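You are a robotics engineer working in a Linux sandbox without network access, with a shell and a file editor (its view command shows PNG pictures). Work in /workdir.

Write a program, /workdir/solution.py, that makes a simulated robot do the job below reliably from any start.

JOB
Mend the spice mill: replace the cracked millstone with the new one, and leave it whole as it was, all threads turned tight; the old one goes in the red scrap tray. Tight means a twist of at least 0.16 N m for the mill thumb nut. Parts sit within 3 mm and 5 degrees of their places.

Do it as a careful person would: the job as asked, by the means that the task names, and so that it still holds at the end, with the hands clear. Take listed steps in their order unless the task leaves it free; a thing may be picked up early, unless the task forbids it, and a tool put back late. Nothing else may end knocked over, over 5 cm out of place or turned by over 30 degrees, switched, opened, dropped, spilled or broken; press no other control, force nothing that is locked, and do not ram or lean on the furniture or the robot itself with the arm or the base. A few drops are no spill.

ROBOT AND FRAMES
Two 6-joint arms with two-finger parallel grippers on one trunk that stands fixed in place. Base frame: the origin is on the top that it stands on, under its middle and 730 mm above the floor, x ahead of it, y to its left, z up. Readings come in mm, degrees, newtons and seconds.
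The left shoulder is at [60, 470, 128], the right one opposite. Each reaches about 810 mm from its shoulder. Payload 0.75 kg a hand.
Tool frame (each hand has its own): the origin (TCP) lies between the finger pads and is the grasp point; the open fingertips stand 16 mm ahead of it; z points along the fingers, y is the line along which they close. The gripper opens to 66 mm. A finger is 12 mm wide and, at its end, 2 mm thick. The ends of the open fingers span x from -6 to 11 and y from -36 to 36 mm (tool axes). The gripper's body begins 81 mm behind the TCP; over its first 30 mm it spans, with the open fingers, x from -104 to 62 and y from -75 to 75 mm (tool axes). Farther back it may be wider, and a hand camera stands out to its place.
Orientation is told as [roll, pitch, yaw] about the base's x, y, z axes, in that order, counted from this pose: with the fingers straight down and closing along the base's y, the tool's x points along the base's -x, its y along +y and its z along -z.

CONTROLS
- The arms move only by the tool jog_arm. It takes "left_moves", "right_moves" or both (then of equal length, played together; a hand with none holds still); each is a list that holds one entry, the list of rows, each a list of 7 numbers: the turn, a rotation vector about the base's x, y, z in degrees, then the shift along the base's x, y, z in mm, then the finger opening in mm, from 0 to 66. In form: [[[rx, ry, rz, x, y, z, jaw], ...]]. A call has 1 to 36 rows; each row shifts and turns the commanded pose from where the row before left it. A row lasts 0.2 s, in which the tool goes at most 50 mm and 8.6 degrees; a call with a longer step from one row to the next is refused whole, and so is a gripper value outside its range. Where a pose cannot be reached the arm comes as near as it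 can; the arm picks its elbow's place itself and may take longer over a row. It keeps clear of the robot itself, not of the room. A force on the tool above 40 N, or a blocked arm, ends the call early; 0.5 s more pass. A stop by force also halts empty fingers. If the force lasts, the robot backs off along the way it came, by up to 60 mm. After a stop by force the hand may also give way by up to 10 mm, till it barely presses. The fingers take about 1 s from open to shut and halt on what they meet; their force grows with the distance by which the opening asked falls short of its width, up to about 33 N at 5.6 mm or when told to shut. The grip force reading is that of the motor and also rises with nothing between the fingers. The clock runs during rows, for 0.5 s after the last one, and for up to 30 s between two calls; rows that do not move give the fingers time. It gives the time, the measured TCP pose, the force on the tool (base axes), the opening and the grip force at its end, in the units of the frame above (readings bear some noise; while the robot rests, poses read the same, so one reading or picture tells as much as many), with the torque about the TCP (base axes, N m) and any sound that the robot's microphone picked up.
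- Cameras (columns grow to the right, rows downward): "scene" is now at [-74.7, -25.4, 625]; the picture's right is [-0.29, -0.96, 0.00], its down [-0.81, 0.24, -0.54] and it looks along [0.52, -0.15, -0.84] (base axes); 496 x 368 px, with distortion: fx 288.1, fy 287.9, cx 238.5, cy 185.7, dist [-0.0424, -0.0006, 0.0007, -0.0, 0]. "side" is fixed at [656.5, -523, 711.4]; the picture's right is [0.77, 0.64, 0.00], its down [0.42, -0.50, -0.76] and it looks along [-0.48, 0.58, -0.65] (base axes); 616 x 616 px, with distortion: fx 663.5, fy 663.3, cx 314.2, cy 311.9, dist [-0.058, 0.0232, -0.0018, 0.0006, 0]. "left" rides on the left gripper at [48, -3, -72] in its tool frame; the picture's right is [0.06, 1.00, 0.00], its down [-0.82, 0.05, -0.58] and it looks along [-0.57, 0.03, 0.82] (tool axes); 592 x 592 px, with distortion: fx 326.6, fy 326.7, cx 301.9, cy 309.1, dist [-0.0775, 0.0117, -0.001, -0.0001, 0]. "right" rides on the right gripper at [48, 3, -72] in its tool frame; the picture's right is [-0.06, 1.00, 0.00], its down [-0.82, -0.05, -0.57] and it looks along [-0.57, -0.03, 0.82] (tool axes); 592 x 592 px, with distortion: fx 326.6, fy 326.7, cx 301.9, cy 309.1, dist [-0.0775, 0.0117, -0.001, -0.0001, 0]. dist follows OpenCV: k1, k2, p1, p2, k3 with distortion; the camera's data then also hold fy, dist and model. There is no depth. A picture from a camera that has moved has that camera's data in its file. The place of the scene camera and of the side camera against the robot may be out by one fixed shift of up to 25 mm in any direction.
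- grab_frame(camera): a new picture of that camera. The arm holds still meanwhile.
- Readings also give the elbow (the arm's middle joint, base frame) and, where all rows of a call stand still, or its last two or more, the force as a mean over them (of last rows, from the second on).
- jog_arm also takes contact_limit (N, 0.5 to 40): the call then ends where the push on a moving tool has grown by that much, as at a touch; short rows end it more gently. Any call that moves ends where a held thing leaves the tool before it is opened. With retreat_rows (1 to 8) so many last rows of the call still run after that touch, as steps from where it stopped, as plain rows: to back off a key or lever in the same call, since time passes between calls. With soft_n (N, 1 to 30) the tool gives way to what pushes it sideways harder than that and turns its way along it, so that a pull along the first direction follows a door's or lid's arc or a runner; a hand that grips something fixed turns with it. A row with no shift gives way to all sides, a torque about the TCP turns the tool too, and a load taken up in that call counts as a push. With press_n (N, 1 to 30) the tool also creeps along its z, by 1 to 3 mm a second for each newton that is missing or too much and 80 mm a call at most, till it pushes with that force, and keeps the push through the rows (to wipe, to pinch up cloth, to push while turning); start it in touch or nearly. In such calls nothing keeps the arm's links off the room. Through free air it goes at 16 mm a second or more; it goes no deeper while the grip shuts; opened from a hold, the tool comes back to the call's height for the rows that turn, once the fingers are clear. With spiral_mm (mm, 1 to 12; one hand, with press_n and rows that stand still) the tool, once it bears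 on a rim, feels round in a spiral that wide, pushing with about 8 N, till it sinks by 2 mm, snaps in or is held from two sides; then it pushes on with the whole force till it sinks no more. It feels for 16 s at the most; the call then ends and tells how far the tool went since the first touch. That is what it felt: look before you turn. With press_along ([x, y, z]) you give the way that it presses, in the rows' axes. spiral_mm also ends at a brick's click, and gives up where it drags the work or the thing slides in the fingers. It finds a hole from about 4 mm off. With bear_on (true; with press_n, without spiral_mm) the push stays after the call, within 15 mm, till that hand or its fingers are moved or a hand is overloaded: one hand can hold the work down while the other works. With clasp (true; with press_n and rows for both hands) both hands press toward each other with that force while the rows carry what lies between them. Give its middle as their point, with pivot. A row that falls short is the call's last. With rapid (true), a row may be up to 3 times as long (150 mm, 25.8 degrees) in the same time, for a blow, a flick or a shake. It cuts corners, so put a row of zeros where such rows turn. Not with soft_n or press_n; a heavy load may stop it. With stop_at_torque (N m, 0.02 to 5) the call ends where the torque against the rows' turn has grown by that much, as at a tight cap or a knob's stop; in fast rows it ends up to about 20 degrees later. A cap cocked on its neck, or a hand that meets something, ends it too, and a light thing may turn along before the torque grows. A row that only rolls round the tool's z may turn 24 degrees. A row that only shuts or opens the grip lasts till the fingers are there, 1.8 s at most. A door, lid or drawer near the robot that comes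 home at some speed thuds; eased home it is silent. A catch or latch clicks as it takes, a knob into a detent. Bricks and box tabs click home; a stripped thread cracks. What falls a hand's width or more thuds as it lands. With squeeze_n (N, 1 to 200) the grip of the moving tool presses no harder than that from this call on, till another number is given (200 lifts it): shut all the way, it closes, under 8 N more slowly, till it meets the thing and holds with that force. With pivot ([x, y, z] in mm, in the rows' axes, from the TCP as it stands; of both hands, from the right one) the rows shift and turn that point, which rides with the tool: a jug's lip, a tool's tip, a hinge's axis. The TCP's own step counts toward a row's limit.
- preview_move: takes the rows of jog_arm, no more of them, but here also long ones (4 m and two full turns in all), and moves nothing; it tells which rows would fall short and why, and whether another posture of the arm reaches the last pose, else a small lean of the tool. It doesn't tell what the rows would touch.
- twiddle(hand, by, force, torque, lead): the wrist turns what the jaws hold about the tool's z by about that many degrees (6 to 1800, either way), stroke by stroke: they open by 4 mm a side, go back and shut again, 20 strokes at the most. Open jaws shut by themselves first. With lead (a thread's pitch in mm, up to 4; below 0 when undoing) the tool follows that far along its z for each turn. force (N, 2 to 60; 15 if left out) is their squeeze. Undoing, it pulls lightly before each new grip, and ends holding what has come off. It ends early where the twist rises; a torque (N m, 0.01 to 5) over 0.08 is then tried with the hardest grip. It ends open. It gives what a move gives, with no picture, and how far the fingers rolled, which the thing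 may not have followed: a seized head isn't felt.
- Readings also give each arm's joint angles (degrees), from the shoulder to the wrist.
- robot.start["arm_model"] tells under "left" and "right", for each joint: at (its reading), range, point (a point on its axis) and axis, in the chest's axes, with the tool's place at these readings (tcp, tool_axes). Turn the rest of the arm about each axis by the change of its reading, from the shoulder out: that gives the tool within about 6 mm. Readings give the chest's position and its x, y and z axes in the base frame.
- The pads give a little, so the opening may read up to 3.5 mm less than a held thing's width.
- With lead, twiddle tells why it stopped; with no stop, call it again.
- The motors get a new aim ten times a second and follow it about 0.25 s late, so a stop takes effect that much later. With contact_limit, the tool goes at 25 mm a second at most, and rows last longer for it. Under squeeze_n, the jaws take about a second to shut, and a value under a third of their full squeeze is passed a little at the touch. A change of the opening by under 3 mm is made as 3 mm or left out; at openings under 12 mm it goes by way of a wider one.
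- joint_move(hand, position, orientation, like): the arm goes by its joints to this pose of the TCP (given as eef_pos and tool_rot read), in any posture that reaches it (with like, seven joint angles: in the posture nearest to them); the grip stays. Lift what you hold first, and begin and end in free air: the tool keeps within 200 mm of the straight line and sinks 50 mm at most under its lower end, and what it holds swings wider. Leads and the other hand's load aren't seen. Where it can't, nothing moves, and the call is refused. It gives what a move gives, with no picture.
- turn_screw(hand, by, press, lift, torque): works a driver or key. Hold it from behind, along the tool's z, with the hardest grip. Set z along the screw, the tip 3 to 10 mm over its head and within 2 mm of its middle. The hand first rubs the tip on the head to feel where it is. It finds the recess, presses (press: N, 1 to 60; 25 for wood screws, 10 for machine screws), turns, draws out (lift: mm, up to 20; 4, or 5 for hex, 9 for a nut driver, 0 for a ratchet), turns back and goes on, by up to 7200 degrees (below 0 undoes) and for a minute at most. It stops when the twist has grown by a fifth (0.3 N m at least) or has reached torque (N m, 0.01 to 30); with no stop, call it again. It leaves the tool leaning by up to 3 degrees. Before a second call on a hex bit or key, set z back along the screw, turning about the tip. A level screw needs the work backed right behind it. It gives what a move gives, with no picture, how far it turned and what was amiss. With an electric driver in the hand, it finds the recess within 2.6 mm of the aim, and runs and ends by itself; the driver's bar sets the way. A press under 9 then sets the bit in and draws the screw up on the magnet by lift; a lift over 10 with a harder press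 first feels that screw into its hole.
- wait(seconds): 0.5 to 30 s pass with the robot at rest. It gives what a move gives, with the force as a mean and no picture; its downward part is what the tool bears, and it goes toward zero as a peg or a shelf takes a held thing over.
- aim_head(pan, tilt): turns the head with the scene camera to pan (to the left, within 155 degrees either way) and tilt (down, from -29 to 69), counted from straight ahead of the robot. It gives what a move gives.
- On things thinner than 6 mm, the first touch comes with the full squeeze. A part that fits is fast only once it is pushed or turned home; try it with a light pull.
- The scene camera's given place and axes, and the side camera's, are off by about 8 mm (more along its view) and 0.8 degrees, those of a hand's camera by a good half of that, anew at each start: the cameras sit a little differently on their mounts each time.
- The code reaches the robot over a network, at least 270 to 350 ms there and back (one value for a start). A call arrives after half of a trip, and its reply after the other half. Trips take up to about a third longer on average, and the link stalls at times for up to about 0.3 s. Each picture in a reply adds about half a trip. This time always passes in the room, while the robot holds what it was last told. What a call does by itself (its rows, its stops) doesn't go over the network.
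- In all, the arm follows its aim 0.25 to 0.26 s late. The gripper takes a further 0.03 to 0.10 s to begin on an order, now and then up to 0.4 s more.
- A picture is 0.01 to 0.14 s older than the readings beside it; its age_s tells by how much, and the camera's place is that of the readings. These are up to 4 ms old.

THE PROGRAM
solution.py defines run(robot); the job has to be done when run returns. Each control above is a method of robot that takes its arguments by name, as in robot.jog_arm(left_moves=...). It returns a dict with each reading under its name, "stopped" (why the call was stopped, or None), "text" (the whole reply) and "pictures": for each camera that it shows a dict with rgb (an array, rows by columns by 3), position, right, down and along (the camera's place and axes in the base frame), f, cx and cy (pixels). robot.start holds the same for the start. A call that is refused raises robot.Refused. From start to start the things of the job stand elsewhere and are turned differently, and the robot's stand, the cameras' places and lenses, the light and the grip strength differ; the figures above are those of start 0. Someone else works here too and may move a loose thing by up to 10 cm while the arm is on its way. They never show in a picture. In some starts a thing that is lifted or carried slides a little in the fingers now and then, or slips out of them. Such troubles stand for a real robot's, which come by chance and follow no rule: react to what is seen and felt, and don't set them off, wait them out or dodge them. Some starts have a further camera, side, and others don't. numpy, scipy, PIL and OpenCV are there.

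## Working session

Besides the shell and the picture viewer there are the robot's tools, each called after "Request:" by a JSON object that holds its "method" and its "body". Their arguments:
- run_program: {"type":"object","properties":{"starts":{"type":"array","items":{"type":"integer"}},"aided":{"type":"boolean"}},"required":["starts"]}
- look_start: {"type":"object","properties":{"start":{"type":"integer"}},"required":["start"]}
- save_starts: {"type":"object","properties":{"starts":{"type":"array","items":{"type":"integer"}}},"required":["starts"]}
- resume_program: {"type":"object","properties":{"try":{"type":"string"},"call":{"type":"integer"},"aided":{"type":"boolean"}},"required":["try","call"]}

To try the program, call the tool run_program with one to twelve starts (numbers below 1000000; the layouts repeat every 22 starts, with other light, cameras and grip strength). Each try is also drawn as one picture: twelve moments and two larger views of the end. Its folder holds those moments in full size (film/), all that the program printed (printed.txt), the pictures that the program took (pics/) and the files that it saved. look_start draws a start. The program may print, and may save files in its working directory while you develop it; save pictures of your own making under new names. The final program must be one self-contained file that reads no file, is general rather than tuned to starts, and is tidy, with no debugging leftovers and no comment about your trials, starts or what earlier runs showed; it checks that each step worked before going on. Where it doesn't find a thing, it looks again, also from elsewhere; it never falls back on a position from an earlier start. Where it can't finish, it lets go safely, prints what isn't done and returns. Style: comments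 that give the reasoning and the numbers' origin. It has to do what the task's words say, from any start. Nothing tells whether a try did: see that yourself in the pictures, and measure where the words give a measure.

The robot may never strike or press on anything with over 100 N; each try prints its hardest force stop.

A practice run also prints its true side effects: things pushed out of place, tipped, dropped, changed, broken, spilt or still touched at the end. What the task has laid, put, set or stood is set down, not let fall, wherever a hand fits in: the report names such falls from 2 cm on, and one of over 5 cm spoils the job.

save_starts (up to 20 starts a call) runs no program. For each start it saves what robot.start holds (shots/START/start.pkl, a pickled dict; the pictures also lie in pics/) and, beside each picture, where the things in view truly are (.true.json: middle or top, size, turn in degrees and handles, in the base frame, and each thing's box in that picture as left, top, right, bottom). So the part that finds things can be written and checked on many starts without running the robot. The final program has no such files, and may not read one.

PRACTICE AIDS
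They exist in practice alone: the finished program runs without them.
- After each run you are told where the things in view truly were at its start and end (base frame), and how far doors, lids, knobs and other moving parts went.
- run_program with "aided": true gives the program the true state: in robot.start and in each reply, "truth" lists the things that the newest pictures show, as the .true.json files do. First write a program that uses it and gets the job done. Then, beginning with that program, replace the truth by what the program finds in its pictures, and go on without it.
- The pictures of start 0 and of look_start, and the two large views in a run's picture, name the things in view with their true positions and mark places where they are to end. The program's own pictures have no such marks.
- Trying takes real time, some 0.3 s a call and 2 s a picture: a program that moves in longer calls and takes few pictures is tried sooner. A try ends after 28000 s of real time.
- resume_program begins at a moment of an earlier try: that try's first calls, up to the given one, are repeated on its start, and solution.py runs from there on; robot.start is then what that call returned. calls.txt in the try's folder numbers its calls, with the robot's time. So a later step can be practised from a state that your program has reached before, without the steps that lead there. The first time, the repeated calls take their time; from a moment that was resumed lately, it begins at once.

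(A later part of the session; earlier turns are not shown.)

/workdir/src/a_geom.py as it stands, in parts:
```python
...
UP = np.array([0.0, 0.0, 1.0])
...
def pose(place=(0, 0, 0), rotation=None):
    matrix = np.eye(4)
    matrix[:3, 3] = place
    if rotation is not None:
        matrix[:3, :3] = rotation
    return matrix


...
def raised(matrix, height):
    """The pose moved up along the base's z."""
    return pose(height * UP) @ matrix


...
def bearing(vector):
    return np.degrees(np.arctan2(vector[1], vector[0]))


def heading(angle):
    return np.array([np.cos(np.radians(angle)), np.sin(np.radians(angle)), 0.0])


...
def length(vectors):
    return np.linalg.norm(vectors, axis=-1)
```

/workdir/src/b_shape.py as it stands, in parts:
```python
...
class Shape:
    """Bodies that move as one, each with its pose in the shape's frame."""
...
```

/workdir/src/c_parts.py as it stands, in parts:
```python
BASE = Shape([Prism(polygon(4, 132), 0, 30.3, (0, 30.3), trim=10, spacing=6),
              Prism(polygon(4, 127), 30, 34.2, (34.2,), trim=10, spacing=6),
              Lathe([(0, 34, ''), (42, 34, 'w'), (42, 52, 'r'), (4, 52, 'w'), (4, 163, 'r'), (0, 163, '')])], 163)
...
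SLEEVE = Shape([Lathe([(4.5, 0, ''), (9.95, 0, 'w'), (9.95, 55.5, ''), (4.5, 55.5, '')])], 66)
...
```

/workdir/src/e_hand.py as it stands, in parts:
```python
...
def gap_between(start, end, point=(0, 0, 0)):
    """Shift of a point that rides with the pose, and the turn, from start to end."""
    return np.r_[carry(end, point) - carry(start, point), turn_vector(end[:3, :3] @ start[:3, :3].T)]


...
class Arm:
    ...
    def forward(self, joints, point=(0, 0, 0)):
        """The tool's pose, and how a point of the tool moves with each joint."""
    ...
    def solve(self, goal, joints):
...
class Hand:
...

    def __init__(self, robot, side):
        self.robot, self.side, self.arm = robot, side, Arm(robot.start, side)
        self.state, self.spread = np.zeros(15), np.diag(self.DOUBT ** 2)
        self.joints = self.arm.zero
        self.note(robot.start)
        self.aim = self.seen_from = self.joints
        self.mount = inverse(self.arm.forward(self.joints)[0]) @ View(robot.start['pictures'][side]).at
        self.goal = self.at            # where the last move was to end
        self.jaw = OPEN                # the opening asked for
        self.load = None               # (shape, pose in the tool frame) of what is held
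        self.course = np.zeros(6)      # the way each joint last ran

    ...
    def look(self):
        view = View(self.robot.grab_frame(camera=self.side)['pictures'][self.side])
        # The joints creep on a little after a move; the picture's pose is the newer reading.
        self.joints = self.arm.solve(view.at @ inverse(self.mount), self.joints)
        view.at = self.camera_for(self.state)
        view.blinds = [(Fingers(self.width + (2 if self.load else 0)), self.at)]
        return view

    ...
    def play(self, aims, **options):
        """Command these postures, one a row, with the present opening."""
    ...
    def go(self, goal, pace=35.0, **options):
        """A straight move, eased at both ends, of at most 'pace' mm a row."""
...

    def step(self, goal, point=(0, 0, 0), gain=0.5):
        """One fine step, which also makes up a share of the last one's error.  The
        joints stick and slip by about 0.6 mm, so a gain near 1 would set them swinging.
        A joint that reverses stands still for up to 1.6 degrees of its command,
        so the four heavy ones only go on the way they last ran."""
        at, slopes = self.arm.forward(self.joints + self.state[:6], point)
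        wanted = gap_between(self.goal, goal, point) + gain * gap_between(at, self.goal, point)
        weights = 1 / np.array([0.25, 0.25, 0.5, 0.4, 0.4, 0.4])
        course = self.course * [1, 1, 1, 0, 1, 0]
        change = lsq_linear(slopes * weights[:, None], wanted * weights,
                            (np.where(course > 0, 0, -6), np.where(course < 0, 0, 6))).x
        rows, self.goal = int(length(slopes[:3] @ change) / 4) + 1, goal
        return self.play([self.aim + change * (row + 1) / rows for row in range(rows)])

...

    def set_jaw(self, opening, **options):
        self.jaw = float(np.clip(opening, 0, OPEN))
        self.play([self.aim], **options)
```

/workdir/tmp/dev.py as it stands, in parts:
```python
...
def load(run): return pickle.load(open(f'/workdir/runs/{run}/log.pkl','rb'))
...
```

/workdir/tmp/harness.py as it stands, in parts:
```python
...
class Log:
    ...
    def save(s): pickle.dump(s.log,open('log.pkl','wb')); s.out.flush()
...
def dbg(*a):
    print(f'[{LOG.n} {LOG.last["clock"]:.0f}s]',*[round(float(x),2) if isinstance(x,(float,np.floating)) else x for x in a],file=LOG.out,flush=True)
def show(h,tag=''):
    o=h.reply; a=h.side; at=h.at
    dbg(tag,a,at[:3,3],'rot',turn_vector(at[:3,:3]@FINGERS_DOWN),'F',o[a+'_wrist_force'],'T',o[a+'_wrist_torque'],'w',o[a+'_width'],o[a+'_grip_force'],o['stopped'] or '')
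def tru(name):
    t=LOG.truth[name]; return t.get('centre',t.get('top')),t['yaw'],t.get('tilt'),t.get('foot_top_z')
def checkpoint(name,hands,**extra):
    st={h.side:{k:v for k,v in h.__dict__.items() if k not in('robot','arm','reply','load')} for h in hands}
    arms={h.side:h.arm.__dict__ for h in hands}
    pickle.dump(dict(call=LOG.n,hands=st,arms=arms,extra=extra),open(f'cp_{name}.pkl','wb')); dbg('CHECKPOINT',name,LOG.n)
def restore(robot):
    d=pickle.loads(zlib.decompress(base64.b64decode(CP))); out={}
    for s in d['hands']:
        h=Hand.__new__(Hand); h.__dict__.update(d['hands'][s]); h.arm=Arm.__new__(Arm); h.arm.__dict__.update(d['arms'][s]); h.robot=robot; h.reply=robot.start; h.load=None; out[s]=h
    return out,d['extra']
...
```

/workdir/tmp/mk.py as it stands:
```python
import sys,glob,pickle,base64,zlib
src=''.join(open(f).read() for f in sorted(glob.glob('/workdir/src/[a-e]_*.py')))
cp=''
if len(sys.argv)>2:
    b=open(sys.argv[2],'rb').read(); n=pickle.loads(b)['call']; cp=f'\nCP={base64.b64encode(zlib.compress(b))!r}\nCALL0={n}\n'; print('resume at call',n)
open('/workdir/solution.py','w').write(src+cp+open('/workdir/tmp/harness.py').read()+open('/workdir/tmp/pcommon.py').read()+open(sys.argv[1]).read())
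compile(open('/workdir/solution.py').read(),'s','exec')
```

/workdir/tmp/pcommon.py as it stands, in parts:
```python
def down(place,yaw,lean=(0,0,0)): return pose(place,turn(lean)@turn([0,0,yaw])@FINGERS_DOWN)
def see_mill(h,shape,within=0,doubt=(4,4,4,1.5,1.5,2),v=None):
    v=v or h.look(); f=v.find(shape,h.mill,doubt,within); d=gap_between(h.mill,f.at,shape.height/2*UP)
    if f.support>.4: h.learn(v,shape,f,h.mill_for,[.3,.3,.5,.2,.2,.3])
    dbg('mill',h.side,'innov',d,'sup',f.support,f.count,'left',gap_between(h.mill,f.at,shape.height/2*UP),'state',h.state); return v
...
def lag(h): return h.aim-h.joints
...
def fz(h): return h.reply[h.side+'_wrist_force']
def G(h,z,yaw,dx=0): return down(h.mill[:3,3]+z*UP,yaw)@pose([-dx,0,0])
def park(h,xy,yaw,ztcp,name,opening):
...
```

```bash
cd /workdir; d=runs/$(ls runs | tail -1); echo $d; cat $d/out.txt $d/printed.txt | grep -v fingers | sed 's/\.0,/,/g; s/\.0\]/]/g' | cut -c1-180; ls $d/pics/*.png | xargs -n1 basename | tr '\n' ' '
```

```text
runs/014_start10
[142 253s] down mill thumb nut 4.5 err -0.44 [0.4, 1.8, 1.3] [3, 18] 0
[143 254s] down mill thumb nut 3.0 err -1.02 [0.5, 0.9, 0.9] [1, 16] 0
[144 255s] down mill thumb nut 1.5 err -0.51 [-0.8, -0.4, 7.2] [0, 15] 0
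[145 256s] down mill thumb nut 0.0 err 0.98 [-0.8, -1.8, 8.8] [0, 15] 0
[146 257s] down mill thumb nut -1.5 err 2.08 [-2.1, -2.8, 11.9] [0, 15] 0
[147 258s] down mill thumb nut -3.0 err 3.18 [-2.8, -3.1, 13.6] [0, 15] 0
[148 261s] open right [ 255.44 -189.33   19.6 ] rot [ 0.32  0.11 39.93] F [0.7, 1.2, -0.4] T [-0.06, 0.01, 0.01] w 44.6 0.1 
[149 261s] mill thumb nut ([263, -194, 8], 25, 0, [0, 15])
[152 265s] mill thumb nut ([263, -194, 8], 25, 0, [0, 15])
[156 279s] CHECKPOINT parked_nut 156
[158 282s] mill right innov [ 0.29 -0.44 -1.63  0.09 -0.23  0.31] sup 0.77 444 left [ 0.03 -0.04 -0.48  0.2  -0.18  0.27] state [ -0.03  -0.48   0.52   1.94   0.51  -0.02   0.91   
[164 293s] mill right innov [-0.37  0.34  0.87  0.25  0.16  0.18] sup 0.74 384 left [-0.02 -0.01  0.1   0.11  0.11  0.13] state [ -0.05  -0.41   0.56   1.87   0.53  -0.07   0.92   
[172 302s] [ 0.02  0.36  1.72  0.95 -0.14  0.06]
[173 304s] grip right [159.64 -22.41 152.93] rot [  0.94   0.87 -89.96] F [0.5, 4, 0.7] T [-0.11, -0.04, 0] w 26.1 33.0 
[175 304s] ([170, -57, 156], -90, 6, [133, 179])
[176 307s] lift mill crank [-1.23 -3.06  2.61 -0.85  0.37  0.05] [-1.5, -4.8, -2.1] 26.1 ([169, -60, 180], -89, 4, [159, 202]) ([170, -23, 82], -91, 0, [0, 163])
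[177 309s] lift mill crank [-0.82 -1.89  3.42 -0.95  0.37  0.09] [-1.2, -4.3, -2.3] 26.1 ([170, -59, 201], -89, 4, [180, 222]) ([170, -23, 82], -91, 0, [0, 163])
[181 311s] CHECKPOINT crank_up 181
[191 328s] down mill crank 4.5 err -0.04 [-0.4, 0.3, 1.3] [0, 44] 5
[192 329s] down mill crank 3.0 err 0.76 [0, 0.1, 1.6] [0, 43] 4
[193 330s] down mill crank 1.5 err 1.56 [-1.2, -1.6, 9.8] [0, 42] 3
[194 331s] down mill crank 0.0 err 2.95 [-3.7, -3, 19.4] [0, 42] 3
[195 333s] open right [ 270.6  -290.44   16.13] rot [  0.08  -0.28 -90.29] F [-0.5, -0.7, 0.6] T [0.04, 0.01, -0.02] w 45.1 0.0 
[196 333s] mill crank ([277, -325, 19], -90, 0, [0, 37])
[199 337s] mill crank ([277, -325, 19], -90, 0, [0, 37])
[202 345s] CHECKPOINT parked_crank 202
[204 349s] mill right innov [ 0.4  -0.28 -1.14  0.1  -0.28  0.21] sup 0.83 444 left [ 0.03 -0.04 -0.32  0.17 -0.19  0.17] state [ -0.07  -0.54   0.6    1.96   0.56  -0.26   0.91   
[211 359s] mill right innov [-0.23  0.08  0.71  0.2   0.02 -0.04] sup 0.67 359 left [-0.02 -0.03  0.06  0.09  0.   -0.03] state [ -0.08  -0.42   0.54   1.93   0.6   -0.37   0.89   
[218 368s] [ 0.09 -0.55  0.15  0.95 -0.06  0.18]
[219 370s] grip right [159.63 -19.53 128.57] rot [ 0.94 -0.56 76.18] F [1, 2.3, -0.5] T [-0.09, -0.01, -0.01] w 56.6 12.2 
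[221 370s] ([170, -23, 110], -91, 0, [92, 128])
[222 373s] lift mill hopper [-1.12 -4.07  3.04 -0.86  0.52  0.17] [-1, -4, -1.2] 56.6 ([169, -27, 131], -91, 2, [112, 150]) ([170, -23, 82], -91, 0, [0, 163])
[223 374s] lift mill hopper [-0.94 -3.53  1.44 -1.18  0.51  0.19] [-1.3, -4, -1.8] 56.5 ([169, -26, 148], -91, 2, [128, 167]) ([170, -23, 82], -91, 0, [0, 163])
[224 376s] lift mill hopper [-0.74 -2.89  2.14 -1.18  0.51  0.21] [-0.1, -4.5, -1.4] 56.5 ([169, -26, 166], -91, 2, [147, 185]) ([170, -23, 82], -91, 0, [0, 163])
[225 378s] lift mill hopper [-0.61 -2.44  3.44 -1.2   0.41  0.23] [-0.8, -3.8, -2.6] 56.5 ([170, -25, 186], -91, 2, [166, 205]) ([170, -23, 82], -91, 0, [0, 163])
[226 380s] lift mill hopper [-1.15 -1.71  2.46 -1.21  0.4   0.35] [-1.6, -4.5, -1.9] 56.5 ([169, -24, 203], -91, 2, [184, 222]) ([170, -23, 82], -91, 0, [0, 163])
[228 380s] CHECKPOINT hopper_up 228
[238 398s] down mill hopper 4.5 err -0.12 [0.1, 0.5, 1.1] [4, 41] 1
[239 399s] down mill hopper 3.0 err 0.49 [0.8, 0.5, 0.2] [3, 40] 1
[240 400s] down mill hopper 1.5 err 0.29 [0.8, -0.1, 1.2] [1, 38] 1
[241 401s] down mill hopper 0.0 err 0.11 [-0.3, 0.4, 3.6] [0, 37] 1
[242 402s] down mill hopper -1.5 err 1.5 [-1.7, -1.4, 13.3] [0, 37] 0
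[243 403s] down mill hopper -3.0 err 2.9 [-2.6, -0.8, 15.1] [0, 36] 0
[244 406s] open right [ 331.41 -399.66   37.1 ] rot [ 0.02 -0.31 15.23] F [-0.1, -0.4, 0.6] T [-0.04, -0.12, 0.01] w 66.0 0.1 
[245 406s] mill hopper ([335, -404, 18], -152, 0, [0, 36])
[248 409s] mill hopper ([335, -404, 18], -152, 0, [0, 36])
[251 417s] CHECKPOINT parked_hopper 251
[253 422s] mill right innov [-0.5  -0.39 -0.35  0.13 -0.04  0.03] sup 0.62 455 left [-0.04 -0.06 -0.13  0.17 -0.06 -0.01] state [ -0.11  -0.49   0.6    1.91   0.55  -0.43   0.89   
[260 433s] mill right innov [ 0.14 -0.43 -0.82  0.68 -0.29 -0.29] sup 0.57 359 left [-0.04 -0.16 -0.21  0.54 -0.21 -0.18] state [ -0.1   -0.3    0.19   1.94   0.91  -0.72   0.83   
[267 442s] [0.55 0.25 1.34 0.2  0.21 0.01]
[268 444s] grip right [160.37 -19.03 107.97] rot [ 0.56  0.24 75.71] F [0.7, 0.2, 5] T [-0.07, 0.05, 0.01] w 45.7 22.8 
[270 444s] ([170, -24, 68], -91, 0, [34, 102])
[271 447s] lift mill hood [-1.47 -3.97 -4.52 -2.    0.49  0.26] [0, -1.4, -3.3] 45.6 ([169, -27, 81], -92, 4, [42, 120]) ([170, -23, 82], -91, 0, [0, 163])
[272 449s] lift mill hood [-1.33 -3.38 -8.54 -2.48  0.64  0.17] [0, 0.1, -3.6] 45.6 ([169, -27, 96], -92, 4, [58, 135]) ([170, -23, 82], -91, 0, [0, 163])
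[273 451s] lift mill hood [ -1.28  -3.1  -10.29  -2.7    0.6    0.19] [0.3, 0, -4] 45.6 ([169, -26, 113], -92, 4, [75, 151]) ([170, -23, 82], -91, 0, [0, 163])
[274 453s] lift mill hood [-1.19 -2.13 -9.95 -2.6   0.58  0.4 ] [-0.4, -0.1, -3.4] 45.6 ([170, -25, 132], -92, 4, [94, 170]) ([170, -23, 82], -91, 0, [0, 163])
[275 455s] lift mill hood [-1.19 -1.97 -8.51 -2.51  0.56  0.33] [0.7, 0, -2.7] 45.6 ([170, -25, 152], -92, 4, [114, 191]) ([170, -23, 82], -91, 0, [0, 163])
[276 457s] lift mill hood [-0.95 -1.41 -0.59 -1.71  0.44  0.27] [-0.4, -3.6, -4.2] 45.6 ([170, -24, 179], -92, 5, [140, 218]) ([170, -23, 82], -91, 0, [0, 163])
[277 459s] lift mill hood [-1.18 -2.27  3.72 -1.14  0.27  0.31] [-0.4, -5.7, -3.9] 45.6 ([170, -24, 202], -92, 5, [162, 242]) ([170, -23, 82], -91, 0, [0, 163])
[278 461s] lift mill hood [-0.95 -1.3   3.82 -1.22  0.36  0.36] [-1.2, -6.3, -4.5] 45.6 ([170, -23, 221], -92, 5, [181, 261]) ([170, -23, 82], -91, 0, [0, 163])
[280 461s] CHECKPOINT hood_up 280
[290 481s] down mill hood 4.5 err 0.96 [0.5, -0.4, 2.3] [-1, 77] 5
[291 482s] down mill hood 3.0 err 1.48 [0.6, -1.4, 3.3] [-1, 75] 4
[292 483s] down mill hood 1.5 err 1.56 [0.9, -1.8, 2.8] [0, 71] 2
[293 484s] down mill hood 0.0 err 2.36 [1.7, 0.1, 4.6] [0, 69] 1
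[294 485s] down mill hood -1.5 err 3.16 [0.7, 0.1, 4.7] [0, 68] 0
[295 487s] open right [ 371.94 -510.69   74.63] rot [-0.27 -0.5  -0.32] F [-0.9, 0.3, 0.9] T [0.05, 0.06, -0.03] w 64.5 0.0 
[296 487s] mill hood ([372, -514, 34], -169, 0, [0, 68])
[299 491s] mill hood ([372, -514, 34], -169, 0, [0, 68])
[307 510s] CHECKPOINT parked_hood 307
162_right.png 164_right.png 172_right.png 183_right.png 186_right.png 188_right.png 193_right.png 200_right.png 201_left.png 210_right.png 211_left.png 215_right.png 216_left.png 218_right.png 225_right.png 234_right.png 237_right.png 239_right.png 243_right.png 244_left.png 250_right.png 260_right.png 261_left.png 267_right.png 268_left.png 276_right.png 286_right.png 290_right.png 292_right.png 295_right.png 296_left.png 303_right.png 312_right.png 313_left.png 323_right.png 324_left.png 331_right.png 341_right.png 344_right.png 346_right.png 350_right.png 351_left.png 353_right.png 
```

```bash
cd /workdir/runs/014_start10/pics; python3 ../../../tmp/mont.py 210_right.png 216_left.png 218_right.png 237_right.png 243_right.png 250_right.png 260_right.png 268_left.png -c 4 -s 480 -r -o /workdir/tmp/m.png;  python3 ../../../tmp/mont.py 267_right.png 290_right.png 303_right.png 312_right.png 324_left.png 323_right.png 351_left.png 353_right.png -c 4 -s 480 -r -o /workdir/tmp/m1.png
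```

```text
(no output)
```

View /workdir/tmp/m.png

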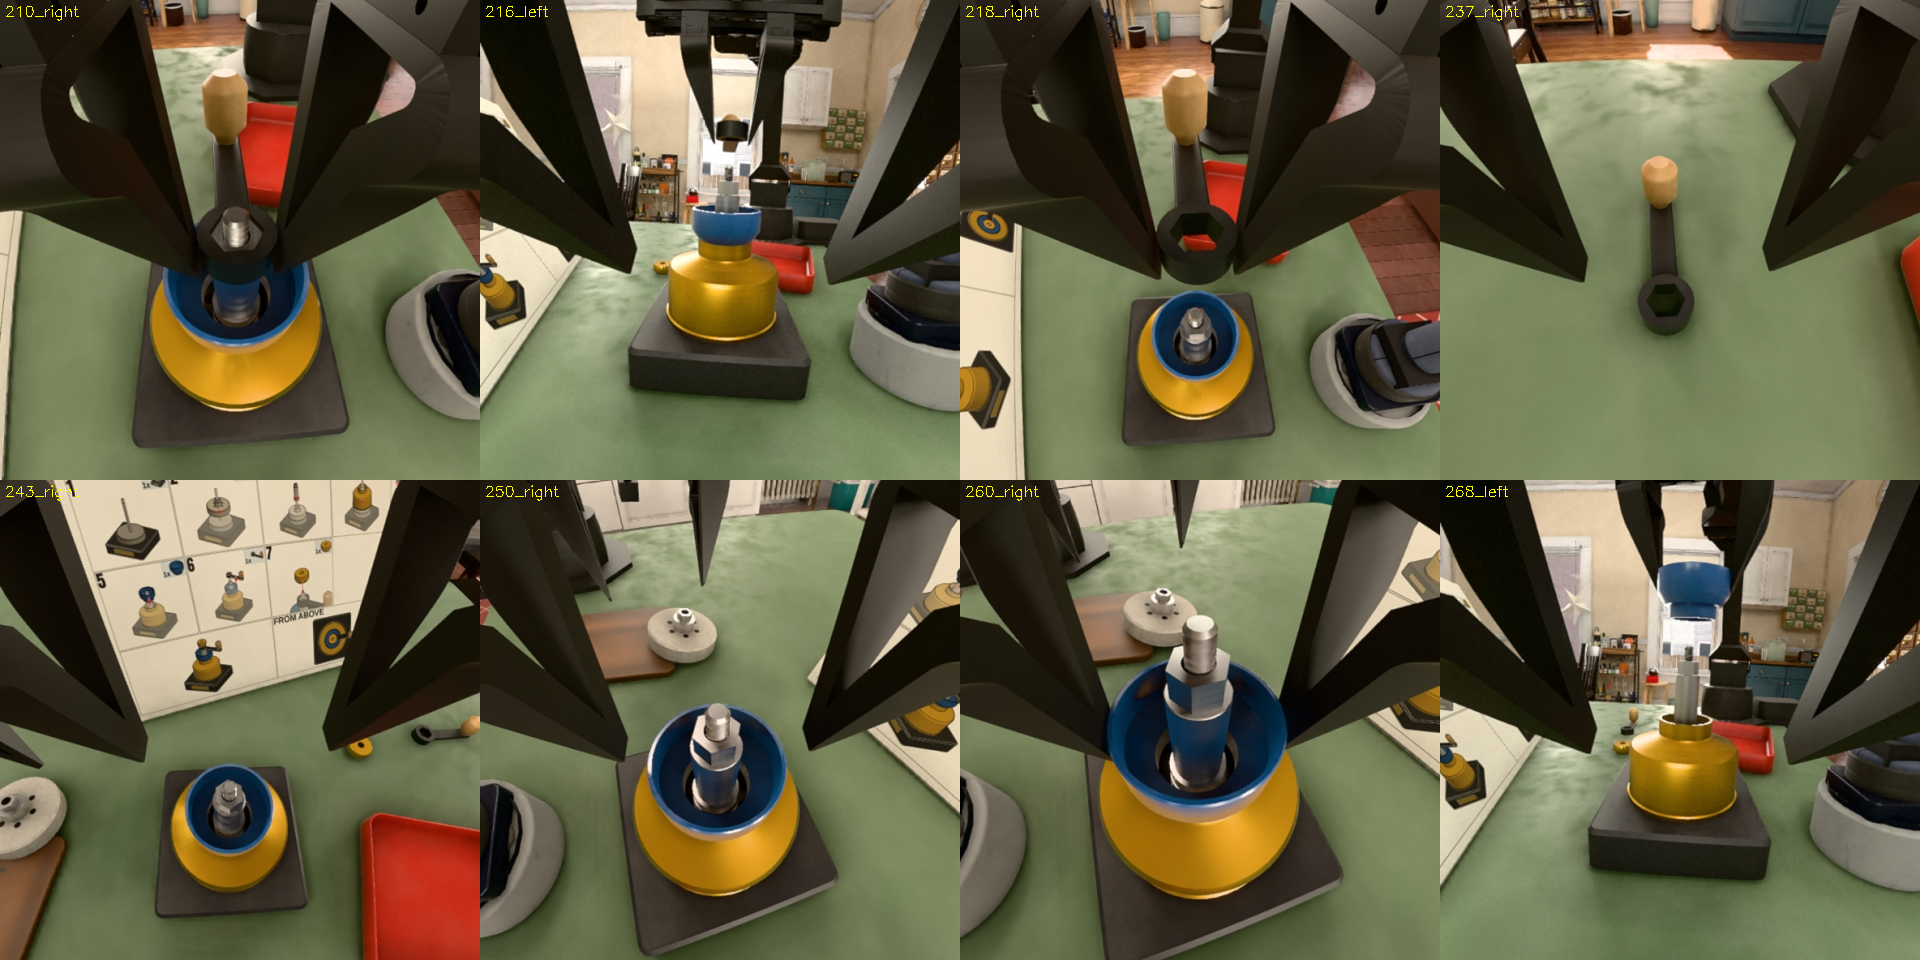

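View /workdir/tmp/m1.png

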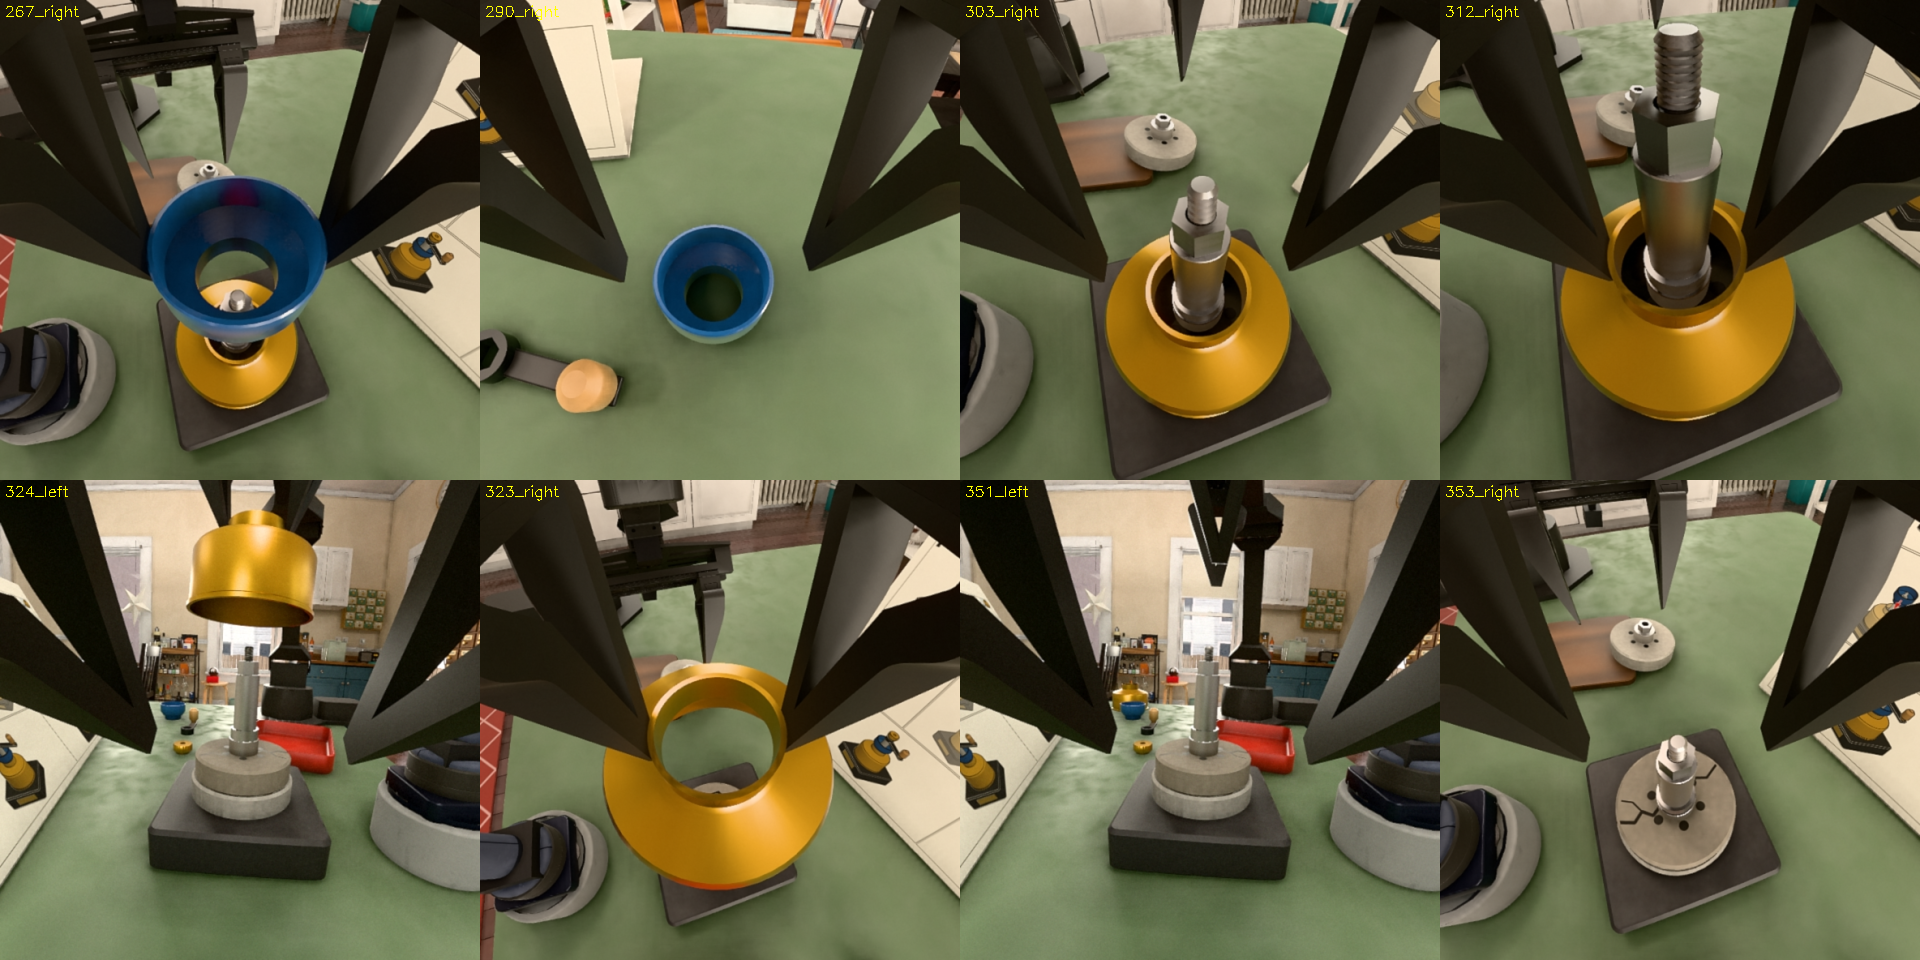

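```bash
cd /workdir; python3 - <<'E'
s=open('src/e_hand.py').read()
a=s.index("    def step(self"); b=s.index("    def set_jaw")
s=s[:a]+'''    def step(self, goal, point=(0, 0, 0), gain=0.5, reverse=False):
        """One fine step, which also makes up a share of the last one's error.  The
        joints stick and slip by about 0.6 mm, so a gain near 1 would set them swinging.
        The four heavy joints keep on the way they last ran, unless they may reverse
        and have fallen well behind; then their slack is taken up at once."""
        at, slopes = self.arm.forward(self.joints + self.state[:6], point)
        lacking = np.linalg.solve(slopes, gap_between(at, goal, point))
        turning = reverse & (lacking * self.course < -0.4 * self.SLACK)
        course = np.where(turning, -self.course, self.course)
        wanted = gap_between(self.goal, goal, point) + gain * gap_between(at, self.goal, point)
        weights = 1 / np.array([0.25, 0.25, 0.5, 0.3, 0.3, 0.3])
        bound = course * self.SLACK
        change = lsq_linear(slopes * weights[:, None], wanted * weights,
                            (np.where(bound > 0, 0, -8), np.where(bound < 0, 0, 8))).x
        rows, self.goal = int(length(slopes[:3] @ change) / 4) + 1, goal
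        return self.play([self.aim + bound * turning + change * (row + 1) / rows for row in range(rows)])

    def descend(self, goal, point=(0, 0, 0), stride=3.0, reverse=False):
        """Straight down in fine steps."""
        height = self.goal[2, 3] - goal[2, 3]
        for left in np.linspace(height, 0, max(1, int(np.ceil(height / stride - 0.01))) + 1)[1:]:
            if self.step(raised(goal, left), point, reverse=reverse):
                return self.reply['stopped']

    def aside(self, goal, share):
        """The pose drawn back towards the shoulder and round the waist."""
        outwards = bearing(goal[:3, 3] - self.arm.shoulder)
        return pose(share * (0.8 * heading(outwards + 90) - heading(outwards))) @ goal

    def approach(self, goal, point=(0, 0, 0)):
        """Come to rest in free air at this pose, slantwise from above, so that
        all joints have taken up their slack and none has to come back."""
        self.go(self.aside(raised(goal, 48), 14))
        self.go(self.aside(raised(goal, 16), 4), pace=12)
        for height, share, gain in ((8, 1.5, 0.9), (3, 0.4, 0.6), (0, 0, 0.5)):
            self.step(self.aside(raised(goal, height), share), point, gain)

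'''+s[b:]
s=s.replace('''
    def __init__(self, robot, side):''','''    # A joint that reverses stands still for about 1.4 times this much of its command.
    SLACK = np.array([0.2, 0.9, 0.6, 0, 0.5, 0])

    def __init__(self, robot, side):''')
open('src/e_hand.py','w').write(s)
E
cat >> tmp/pcommon.py <<'E'
def lift(h,L,dz,name,point=(0,0,0)):
    g=h.goal=h.at; up=0
    for s in [3,3,4,5,7]+[12]*20:
        up=min(dz,up+s); h.step(raised(g,up),point,reverse=True); dbg('lift',up,gap_between(h.goal,h.at,point),fz(h),h.width,tru(name)[::2],tru('spice mill base')[:3])
        if up>=dz: break
    h.look(); L.look()
E
cat > tmp/p2.py <<'E'
def main(r):
    H,x=restore(r); R,L=H['right'],H['left']
    S=Shape([BASE]+[(s, pose(z * UP)) for s, z in ((SLEEVE, 85),)], 168)
    R.jaw=44
    R.approach(G(R,172,76,2)); dbg(gap_between(R.goal,R.at),lag(R)); see_mill(R,S)
    R.descend(G(R,148,76,2),stride=6); R.descend(G(R,142,76,2)); dbg(gap_between(R.goal,R.at))
    R.set_jaw(0,squeeze_n=20); show(R,'grip'); R.look(); L.look(); dbg(tru('drive sleeve'))
    lift(R,L,100,'drive sleeve',(0,0,40))
    checkpoint('sleeve_up',[R,L])
    park(R,(250,-400),20,57,'drive sleeve',40)
    R.go(down([250,-400,260],20)); checkpoint('parked_sleeve',[R,L])
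    S=BASE
    R.go(G(R,240,0)); R.look(); L.look(); R.jaw=44
    R.approach(G(R,190,76,2)); R.look(); R.descend(G(R,130,76,2),stride=15,reverse=True); R.look()
    R.descend(G(R,100,76,2),stride=6,reverse=True);  R.descend(G(R,92,76,2)); dbg(gap_between(R.goal,R.at)); R.look(); L.look()
    checkpoint('at_stone',[R,L])
    R.set_jaw(0,squeeze_n=200); show(R,'grip'); R.look(); L.look(); dbg(tru('cracked millstone'))
    lift(R,L,135,'cracked millstone',(0,0,20))
    checkpoint('stone_up',[R,L])
    park(R,(100,-226),80,44,'cracked millstone',44)
    R.go(down([100,-226,260],60)); R.go(G(R,230,0)); R.look(); L.look(); R.go(G(R,190,76)); R.look(); R.go(G(R,200,150)); R.look()
    R.go(down([250,-300,280],30))
    checkpoint('parked_stone',[R,L])
E
python3 tmp/mk.py tmp/p2.py runs/014_start10/cp_parked_hood.pkl
```

```text
resume at call 307
```

Request:
{"method": "resume_program", "body": {"try": "014_start10", "call": 307, "aided": true}}

```text
start 10: the program ran to its end; ended at 703 s after 126 calls; force stops 1, the hardest at 40 N; side effects: none; picture: runs/015_start10/film.png
truly, at the start (base frame, mm): spice mill base middle [171.0, -23.0, 82.0], turned -91.0 degrees; new millstone middle [201.0, 196.0, 28.0], turned -94.0 degrees; drive sleeve middle [171.0, -23.0, 118.0], turned -91.0 degrees; mill hood middle [171.0, -23.0, 68.0], turned -91.0 degrees; mill hopper middle [171.0, -23.0, 110.0], turned -91.0 degrees; mill crank middle [170.0, -56.0, 157.0], turned -91.0 degrees; mill thumb nut middle [171.0, -23.0, 161.0], turned -91.0 degrees; cracked millstone middle [171.0, -23.0, 73.0], turned -91.0 degrees; scrap top [92.0, -226.0, 4.0], turned -106.0 degrees; leaflet middle [472.0, -80.0, 133.0], turned -73.0 degrees; red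 scrap tray middle [92.0, -226.0, 15.0], turned -106.0 degrees
truly, at the end (base frame, mm): spice mill base middle [170.0, -23.0, 82.0], turned -91.0 degrees; new millstone middle [201.0, 196.0, 28.0], turned -94.0 degrees; drive sleeve middle [258.0, -402.0, 33.0], turned -146.0 degrees; mill hood middle [318.0, -414.0, 34.0], turned -141.0 degrees; mill hopper middle [307.0, -400.0, 18.0], turned -142.0 degrees; mill crank middle [274.0, -320.0, 19.0], turned -93.0 degrees; mill thumb nut middle [263.0, -194.0, 8.0], turned 25.0 degrees; cracked millstone middle [107.0, -231.0, 25.0], turned -86.0 degrees; scrap top [92.0, -226.0, 4.0], turned -106.0 degrees; millstone board middle [123.0, 220.0, 5.0], turned -100.0 degrees; red scrap tray middle [92.0, -226.0, 15.0], turned -106.0 degrees; leaflet middle [472.0, -80.0, 133.0], turned -73.0 degrees
```

```bash
cd /workdir; cat > tmp/o.sh <<'E'
d=/workdir/runs/$(ls /workdir/runs | tail -1); [ -n "$1" ] && d=/workdir/runs/$1; echo $d; cat $d/out.txt $d/printed.txt | grep -v fingers | sed 's/\.0,/,/g; s/\.0\]/]/g; s/  */ /g' | cut -c1-${2:-170}
E
sh tmp/o.sh; ls runs/015_start10/pics/*.png | xargs -n1 basename | tr '\n' ' '
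```

```text
/workdir/runs/015_start10
[312 521s] [-9.76 9.48 3.66 -6.02 1.56 2.94] [-1.17 1.02 1.22 -0.01 -0.23 1.69]
[313 521s] mill right innov [-0.16 0.17 1.13 0.17 -0.05 0.02] sup 0.67 278 left [-0.02 -0.03 0.14 0.05 -0.02 0. ] state [ -0.12 -0.19 0.22 1.93 0.9 -0.82 0.83 0.95 1.75 -
[319 529s] [ 0.29 1.67 0.84 -7.86 2.7 0.16]
[320 531s] grip right [161.02 -17.44 140.04] rot [-4.88 7.5 76. ] F [0, 2.1, 7.1] T [-0.22, -0.11, -0.04] w 19.0 19.0 
[322 531s] ([170, -23, 118], -90, 0, [85, 151])
[323 533s] lift 3 [-0.11 -0.11 -1.04 -0.09 0.15 -0.01] [-1, -4.5, -3.5] 19.0 ([170, -23, 120], 0) ([170, -23, 82], -91, 0)
[324 534s] lift 6 [-0.06 -0.7 -0.03 -0.22 0.08 0.03] [-1.3, -3.7, -1.8] 19.0 ([170, -24, 124], 0) ([170, -23, 82], -91, 0)
[325 535s] lift 10 [-0.08 -0.76 -1.42 -0.32 0.11 -0.05] [0.2, -3.5, -3.3] 19.0 ([170, -24, 126], 0) ([170, -23, 82], -91, 0)
[326 536s] lift 15 [-0.28 -0.4 0.37 -0.34 0.02 0.11] [-1.5, -3.5, -3.2] 19.0 ([170, -23, 133], 0) ([170, -23, 82], -91, 0)
[327 538s] lift 22 [-0.05 -1.01 -2.89 -0.65 -0. 0.16] [-1.1, -4, -7.1] 19.0 ([170, -24, 137], 0) ([170, -23, 82], -91, 0)
[328 539s] lift 34 [-0.09 -1.8 -4.13 -0.95 0.08 -0.06] [0.3, -0.6, -15] 19.0 ([170, -24, 148], 0) ([170, -23, 82], -91, 0)
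[329 541s] lift 46 [ 0.25 -0.15 -2.15 -0.57 0.28 0.18] [0.1, -0.8, -3.5] 19.1 ([171, -23, 162], 1) ([170, -23, 82], -91, 0)
[330 542s] lift 58 [ 0.06 0.05 0.66 -0.13 0.05 0.07] [0.8, -0.2, -3] 19.0 ([170, -22, 176], 0) ([170, -23, 82], -91, 0)
[331 544s] lift 70 [-1.66 1.55 3.54 0.67 -0.07 0.23] [-0.5, 0.8, -2.5] 19.0 ([169, -21, 191], 1) ([170, -23, 82], -91, 0)
[332 545s] lift 82 [-1.44 0.37 4.06 0.68 0.01 0.11] [-1.4, -5.4, -3.6] 19.0 ([169, -22, 204], 1) ([170, -23, 82], -91, 0)
[333 547s] lift 94 [-0.49 0.42 1.7 0.62 0.11 0.28] [-2.1, -6.1, -3.8] 19.0 ([170, -22, 213], 1) ([170, -23, 82], -91, 0)
[334 548s] lift 100 [-0.48 0.33 1.31 0.48 0.02 0.05] [-1.4, -6.7, -4] 19.0 ([170, -22, 219], 1) ([170, -23, 82], -91, 0)
[336 548s] CHECKPOINT sleeve_up 336
[346 566s] down drive sleeve 4.5 err 0.05 [0.6, 1, 0.5] [4, 73] 8
[347 568s] down drive sleeve 3.0 err 0.25 [0.5, 0.2, 0.6] [3, 72] 8
[348 569s] down drive sleeve 1.5 err 0.56 [-0.2, 0.2, 0.3] [1, 70] 8
[349 570s] down drive sleeve 0.0 err 0.47 [-0.7, 0.4, 3.2] [0, 69] 8
[350 571s] down drive sleeve -1.5 err 1.96 [-0.2, -1, 8.2] [0, 69] 7
[351 572s] down drive sleeve -3.0 err 3.04 [-0.5, -0.3, 9.8] [0, 68] 6
[352 574s] open right [ 252.2 -399.83 56.94] rot [ 0.35 -0.52 19.84] F [-0.3, -0.6, 1] T [0, 0.08, -0.03] w 40.0 0.0 
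[353 574s] drive sleeve ([258, -402, 33], -146, 0, [0, 66])
[356 578s] drive sleeve ([258, -402, 33], -146, 0, [0, 66])
[359 587s] CHECKPOINT parked_sleeve 359
[381 620s] [ 0.07 -0.07 1.13 0.02 0.01 0.11]
[383 620s] CHECKPOINT at_stone 383
[384 623s] grip right [160.51 -19.48 92.63] rot [-0.04 0.09 76.12] F [-0.8, -4.3, 4.2] T [0.18, 0.05, 0.02] w 24.9 33.1 
[386 623s] ([170, -24, 73], -90, 0, [52, 93])
[387 625s] lift 3 [-0.08 0.14 -2.59 -0.33 0.11 -0. ] [-0.7, -1.8, -4.2] 24.9 ([170, -24, 73], 0) ([170, -23, 82], -91, 0)
[388 626s] lift 6 [-0.11 -0.02 -3.98 -0.52 0.16 0.12] [0.5, 2.9, -7] 24.9 ([170, -24, 74], 0) ([170, -23, 82], -91, 0)
[389 627s] lift 10 [-0.24 -0.35 -5.27 -0.62 0.19 0.03] [0.7, 3.4, -5.6] 24.9 ([170, -24, 77], 0) ([170, -23, 82], -91, 0)
[390 629s] lift 15 [-0.05 -0.21 -5.68 -0.52 0.17 0.05] [1.3, 4, -6.8] 24.9 ([170, -24, 82], 0) ([170, -23, 82], -91, 0)
[391 630s] lift 22 [-0.29 -0.17 -3.1 -0.42 0.16 0.1 ] [1.4, 6.2, -7.6] 24.9 ([170, -24, 91], 0) ([170, -23, 82], -91, 0)
[392 632s] lift 34 [-0.16 -0.13 -1.22 -0.11 0.2 -0.13] [1.2, 6.4, -7] 24.9 ([170, -24, 105], 0) ([170, -23, 82], -91, 0)
[393 633s] lift 46 [-0.02 -0.21 1.37 -0.11 0.21 -0.15] [0.9, 4.8, -3.8] 24.9 ([170, -24, 119], 0) ([170, -23, 82], -91, 0)
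[394 635s] lift 58 [ 0.08 -0.49 -0.88 0.01 -0.12 -0. ] [1.4, 3, -6.7] 24.9 ([170, -24, 129], 0) ([170, -23, 82], -91, 0)
[395 636s] lift 70 [ 0.19 -0.49 -0.5 -0.02 -0.21 -0.03] [0.3, 0.9, -5.9] 24.9 ([170, -24, 142], 0) ([170, -23, 82], -91, 0)
[396 638s] lift 82 [-0.13 -0.38 -0. -0.02 -0.21 -0.05] [1, 2.2, -5.3] 24.9 ([170, -24, 154], 0) ([170, -23, 82], -91, 0)
[397 640s] lift 94 [-0.25 -0.6 0.9 -0.11 -0.18 0.03] [0.2, 0.7, -5.8] 24.9 ([170, -24, 167], 0) ([170, -23, 82], -91, 0)
[398 641s] lift 106 [-0.24 -0.95 0.9 -0.02 -0.2 0.1 ] [0.9, 0.6, -5.8] 24.9 ([170, -24, 179], 0) ([170, -23, 82], -91, 0)
[399 643s] lift 118 [-0.47 -0.28 2.64 0.41 0.2 0.19] [-0.5, -0.4, -4.7] 24.9 ([170, -23, 193], 0) ([170, -23, 82], -91, 0)
[400 644s] lift 130 [-0.98 -0.79 4.91 0.67 0.02 0.27] [-1.4, -4.5, -5.1] 24.9 ([169, -24, 207], 1) ([170, -23, 82], -91, 0)
[401 645s] lift 135 [-0.63 -0.21 2.1 0.62 -0.09 -0.21] [-0.7, -5.3, -5.7] 24.9 ([170, -23, 209], 1) ([170, -23, 82], -91, 0)
[403 645s] CHECKPOINT stone_up 403
[413 661s] down cracked millstone 4.5 err -0.38 [0.9, 0, -1.8] [7, 48] 0
[414 663s] down cracked millstone 3.0 err 0.42 [0.1, 0.4, -1.4] [6, 48] 0
[415 664s] down cracked millstone 1.5 err -0.27 [0, -0.7, 2.5] [4, 45] 0
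[416 665s] down cracked millstone 0.0 err 1.02 [0.1, -1.2, 8.5] [4, 45] 0
[417 666s] down cracked millstone -1.5 err 2.52 [-0.6, -3.3, 16.3] [4, 45] 0
[418 668s] open right [ 99.15 -226.45 45.12] rot [ 0.07 -0.29 80.15] F [-0.2, -0.8, 0.6] T [0.1, -0.02, 0.02] w 43.9 0.1 
[419 668s] cracked millstone ([107, -231, 25], -86, 0, [4, 45])
[422 672s] cracked millstone ([107, -231, 25], -86, 0, [4, 45])
[433 702s] CHECKPOINT parked_stone 433
355_right.png 361_right.png 369_right.png 370_left.png 384_right.png 385_left.png 393_right.png 403_right.png 406_right.png 408_right.png 412_right.png 413_left.png 419_right.png 424_right.png 433_right.png 434_left.png 437_right.png 438_left.png 454_right.png 455_left.png 463_right.png 472_right.png 475_right.png 477_right.png 480_right.png 481_left.png 484_right.png 486_right.png 
```

```bash
cd /workdir; cat > tmp/t4.py <<'E'
from dev import *
L=load('015_start10'); prev={}
for i,(n,k,o) in enumerate(L):
    if o.get('stopped') or 'short' in o.get('text',''): print(307+i,n,o['clock'],o['stopped'],o['right_eef_pos'],o['right_tool_rot'],o['right_joint angles'],[l for l in o['text'].split('\n') if 'short' in l])
    for t in o.get('truth',[]):
        if t['name'] in('mill hood','mill hopper','mill crank') and prev.get(t['name'])!=t['centre']: print(307+i,t['name'],t['centre'],t['tilt']); prev[t['name']]=t['centre']
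for i in range(0,7):
    n,k,o=L[i]
    if 'right_eef_pos' in o: print(307+i,o['right_eef_pos'],o['right_tool_rot'],o['right_joint angles'],np.sum(k['right_moves'][0],0) if k else '')
E
python3 tmp/t4.py
```

```text
307 mill hood [310.0, -412.0, 34.0] 0
307 mill hopper [303.0, -396.0, 18.0] 0
307 mill crank [274.0, -320.0, 19.0] 0
310 jog_arm 516.2 stopped in row 14 (right hand): the force on the tool passed its limit at 40 N (the readings are from after the stop) (hand on the other arm); the commanded pose is now the measured one [132.0, 16.7, 192.5] [-0.7, 0.8, 83.3] [81.9, 28.7, 0.0, 55.7, -0.8, 96.4, -1.6] []
339 mill hood [312.0, -413.0, 34.0] 0
339 mill hopper [304.0, -397.0, 18.0] 0
340 mill hood [315.0, -414.0, 34.0] 0
340 mill hopper [306.0, -399.0, 18.0] 0
341 mill hood [316.0, -414.0, 34.0] 0
341 mill hopper [306.0, -400.0, 18.0] 0
342 mill hood [317.0, -414.0, 34.0] 0
342 mill hopper [307.0, -400.0, 18.0] 0
345 mill hood [318.0, -414.0, 34.0] 0
307 [159.5, 30.6, 202.0] [-2.4, -0.2, 78.9] [79.7, 33.4, 0.0, 45.8, -2.4, 100.6, 0.3] 
308 [129.9, 25.3, 215.1] [-2.0, 1.9, 83.8] [82.8, 33.4, 0.0, 43.3, -2.1, 105.2, -1.6] [  0.06   0.02  -0.15 -13.56  -9.06  29.52  88.  ]
309 [137.5, 32.6, 201.9] [-2.1, -0.4, 83.8] [82.1, 32.5, 0.0, 47.3, -2.1, 99.7, -2.1] [ -0.04  -0.02   0.17  10.04   7.83 -31.6  220.  ]
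310 [132.0, 16.7, 192.5] [-0.7, 0.8, 83.3] [81.9, 28.7, 0.0, 55.7, -0.8, 96.4, -1.6] [ -7.65   1.8   -7.9   19.51 -35.74 -40.27 616.  ]
311 [140.2, 8.9, 186.6] [-1.1, 1.9, 81.8] [81.0, 27.9, 0.0, 58.2, -1.1, 95.9, -1.0] [ -4.12  -0.08  -4.75  21.01 -16.68 -20.63 396.  ]
312 [157.1, -7.0, 173.9] [-1.8, 5.4, 78.1] [78.9, 27.6, 0.0, 61.1, -1.8, 96.7, 0.5] [ -2.58  -0.04  -3.22  12.99 -11.76 -12.4  264.  ]
```

View /workdir/runs/015_start10/film.png

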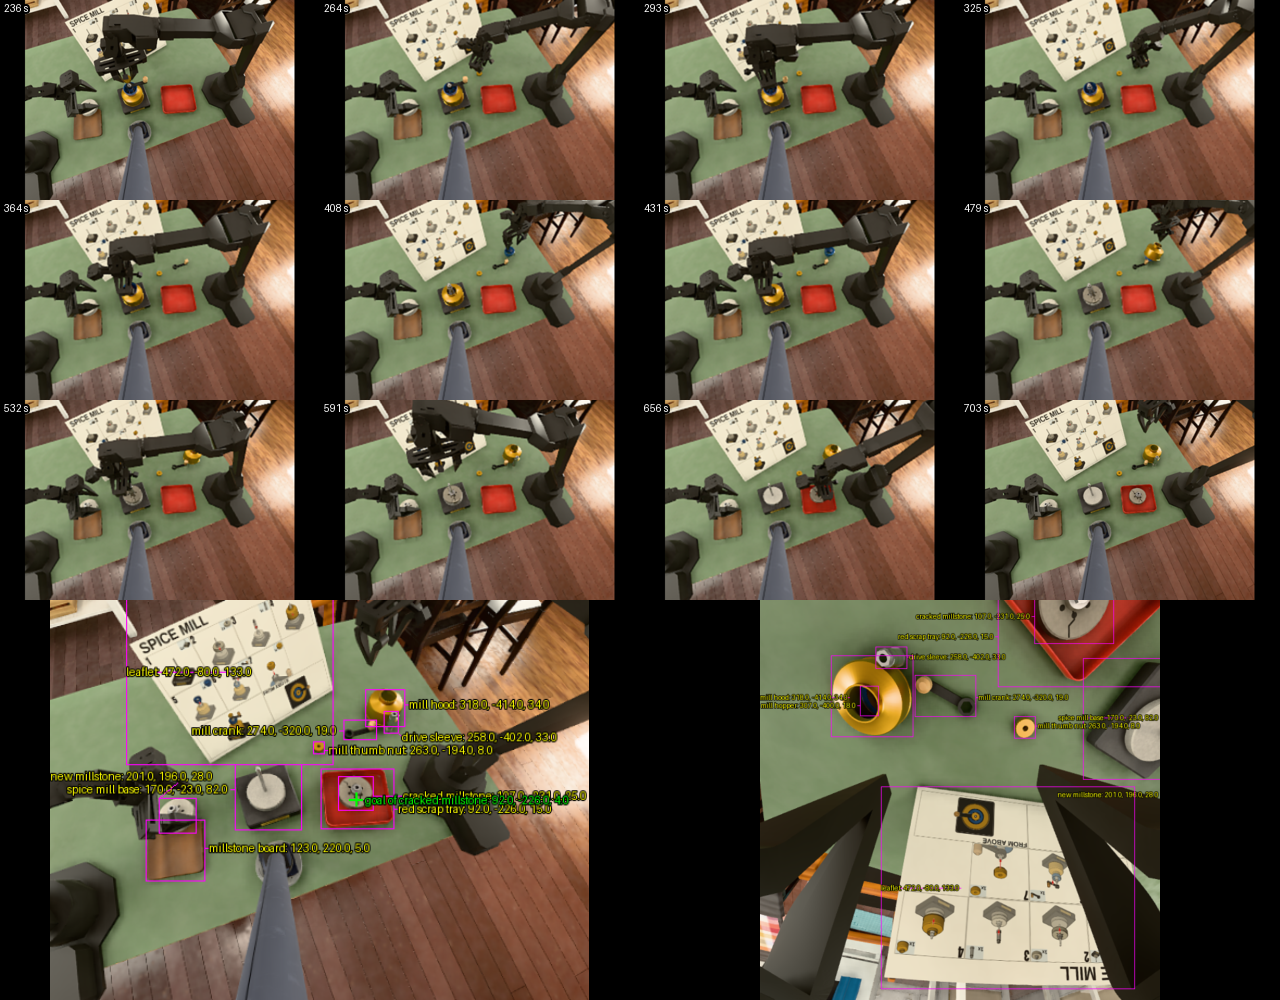

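```bash
cd /workdir/runs/015_start10/pics; python3 ../../../tmp/mont.py 384_right.png 406_right.png 412_right.png 424_right.png 437_right.png 454_right.png 475_right.png 484_right.png -c 4 -s 480 -r -o /workdir/tmp/m.png; python3 - <<'E'
from PIL import Image
c=Image.new('RGB',(1920,900))
for i,(f,b) in enumerate((('385_left',(220,20,380,320)),('413_left',(220,150,380,450)),('455_left',(220,20,380,320)),('481_left',(220,150,380,450)))):
    c.paste(Image.open(f+'.png').rotate(180).crop(b).resize((480,900),Image.BICUBIC),(480*i,0))
c.save('/workdir/tmp/m1.png')
E
```

```text
(no output)
```

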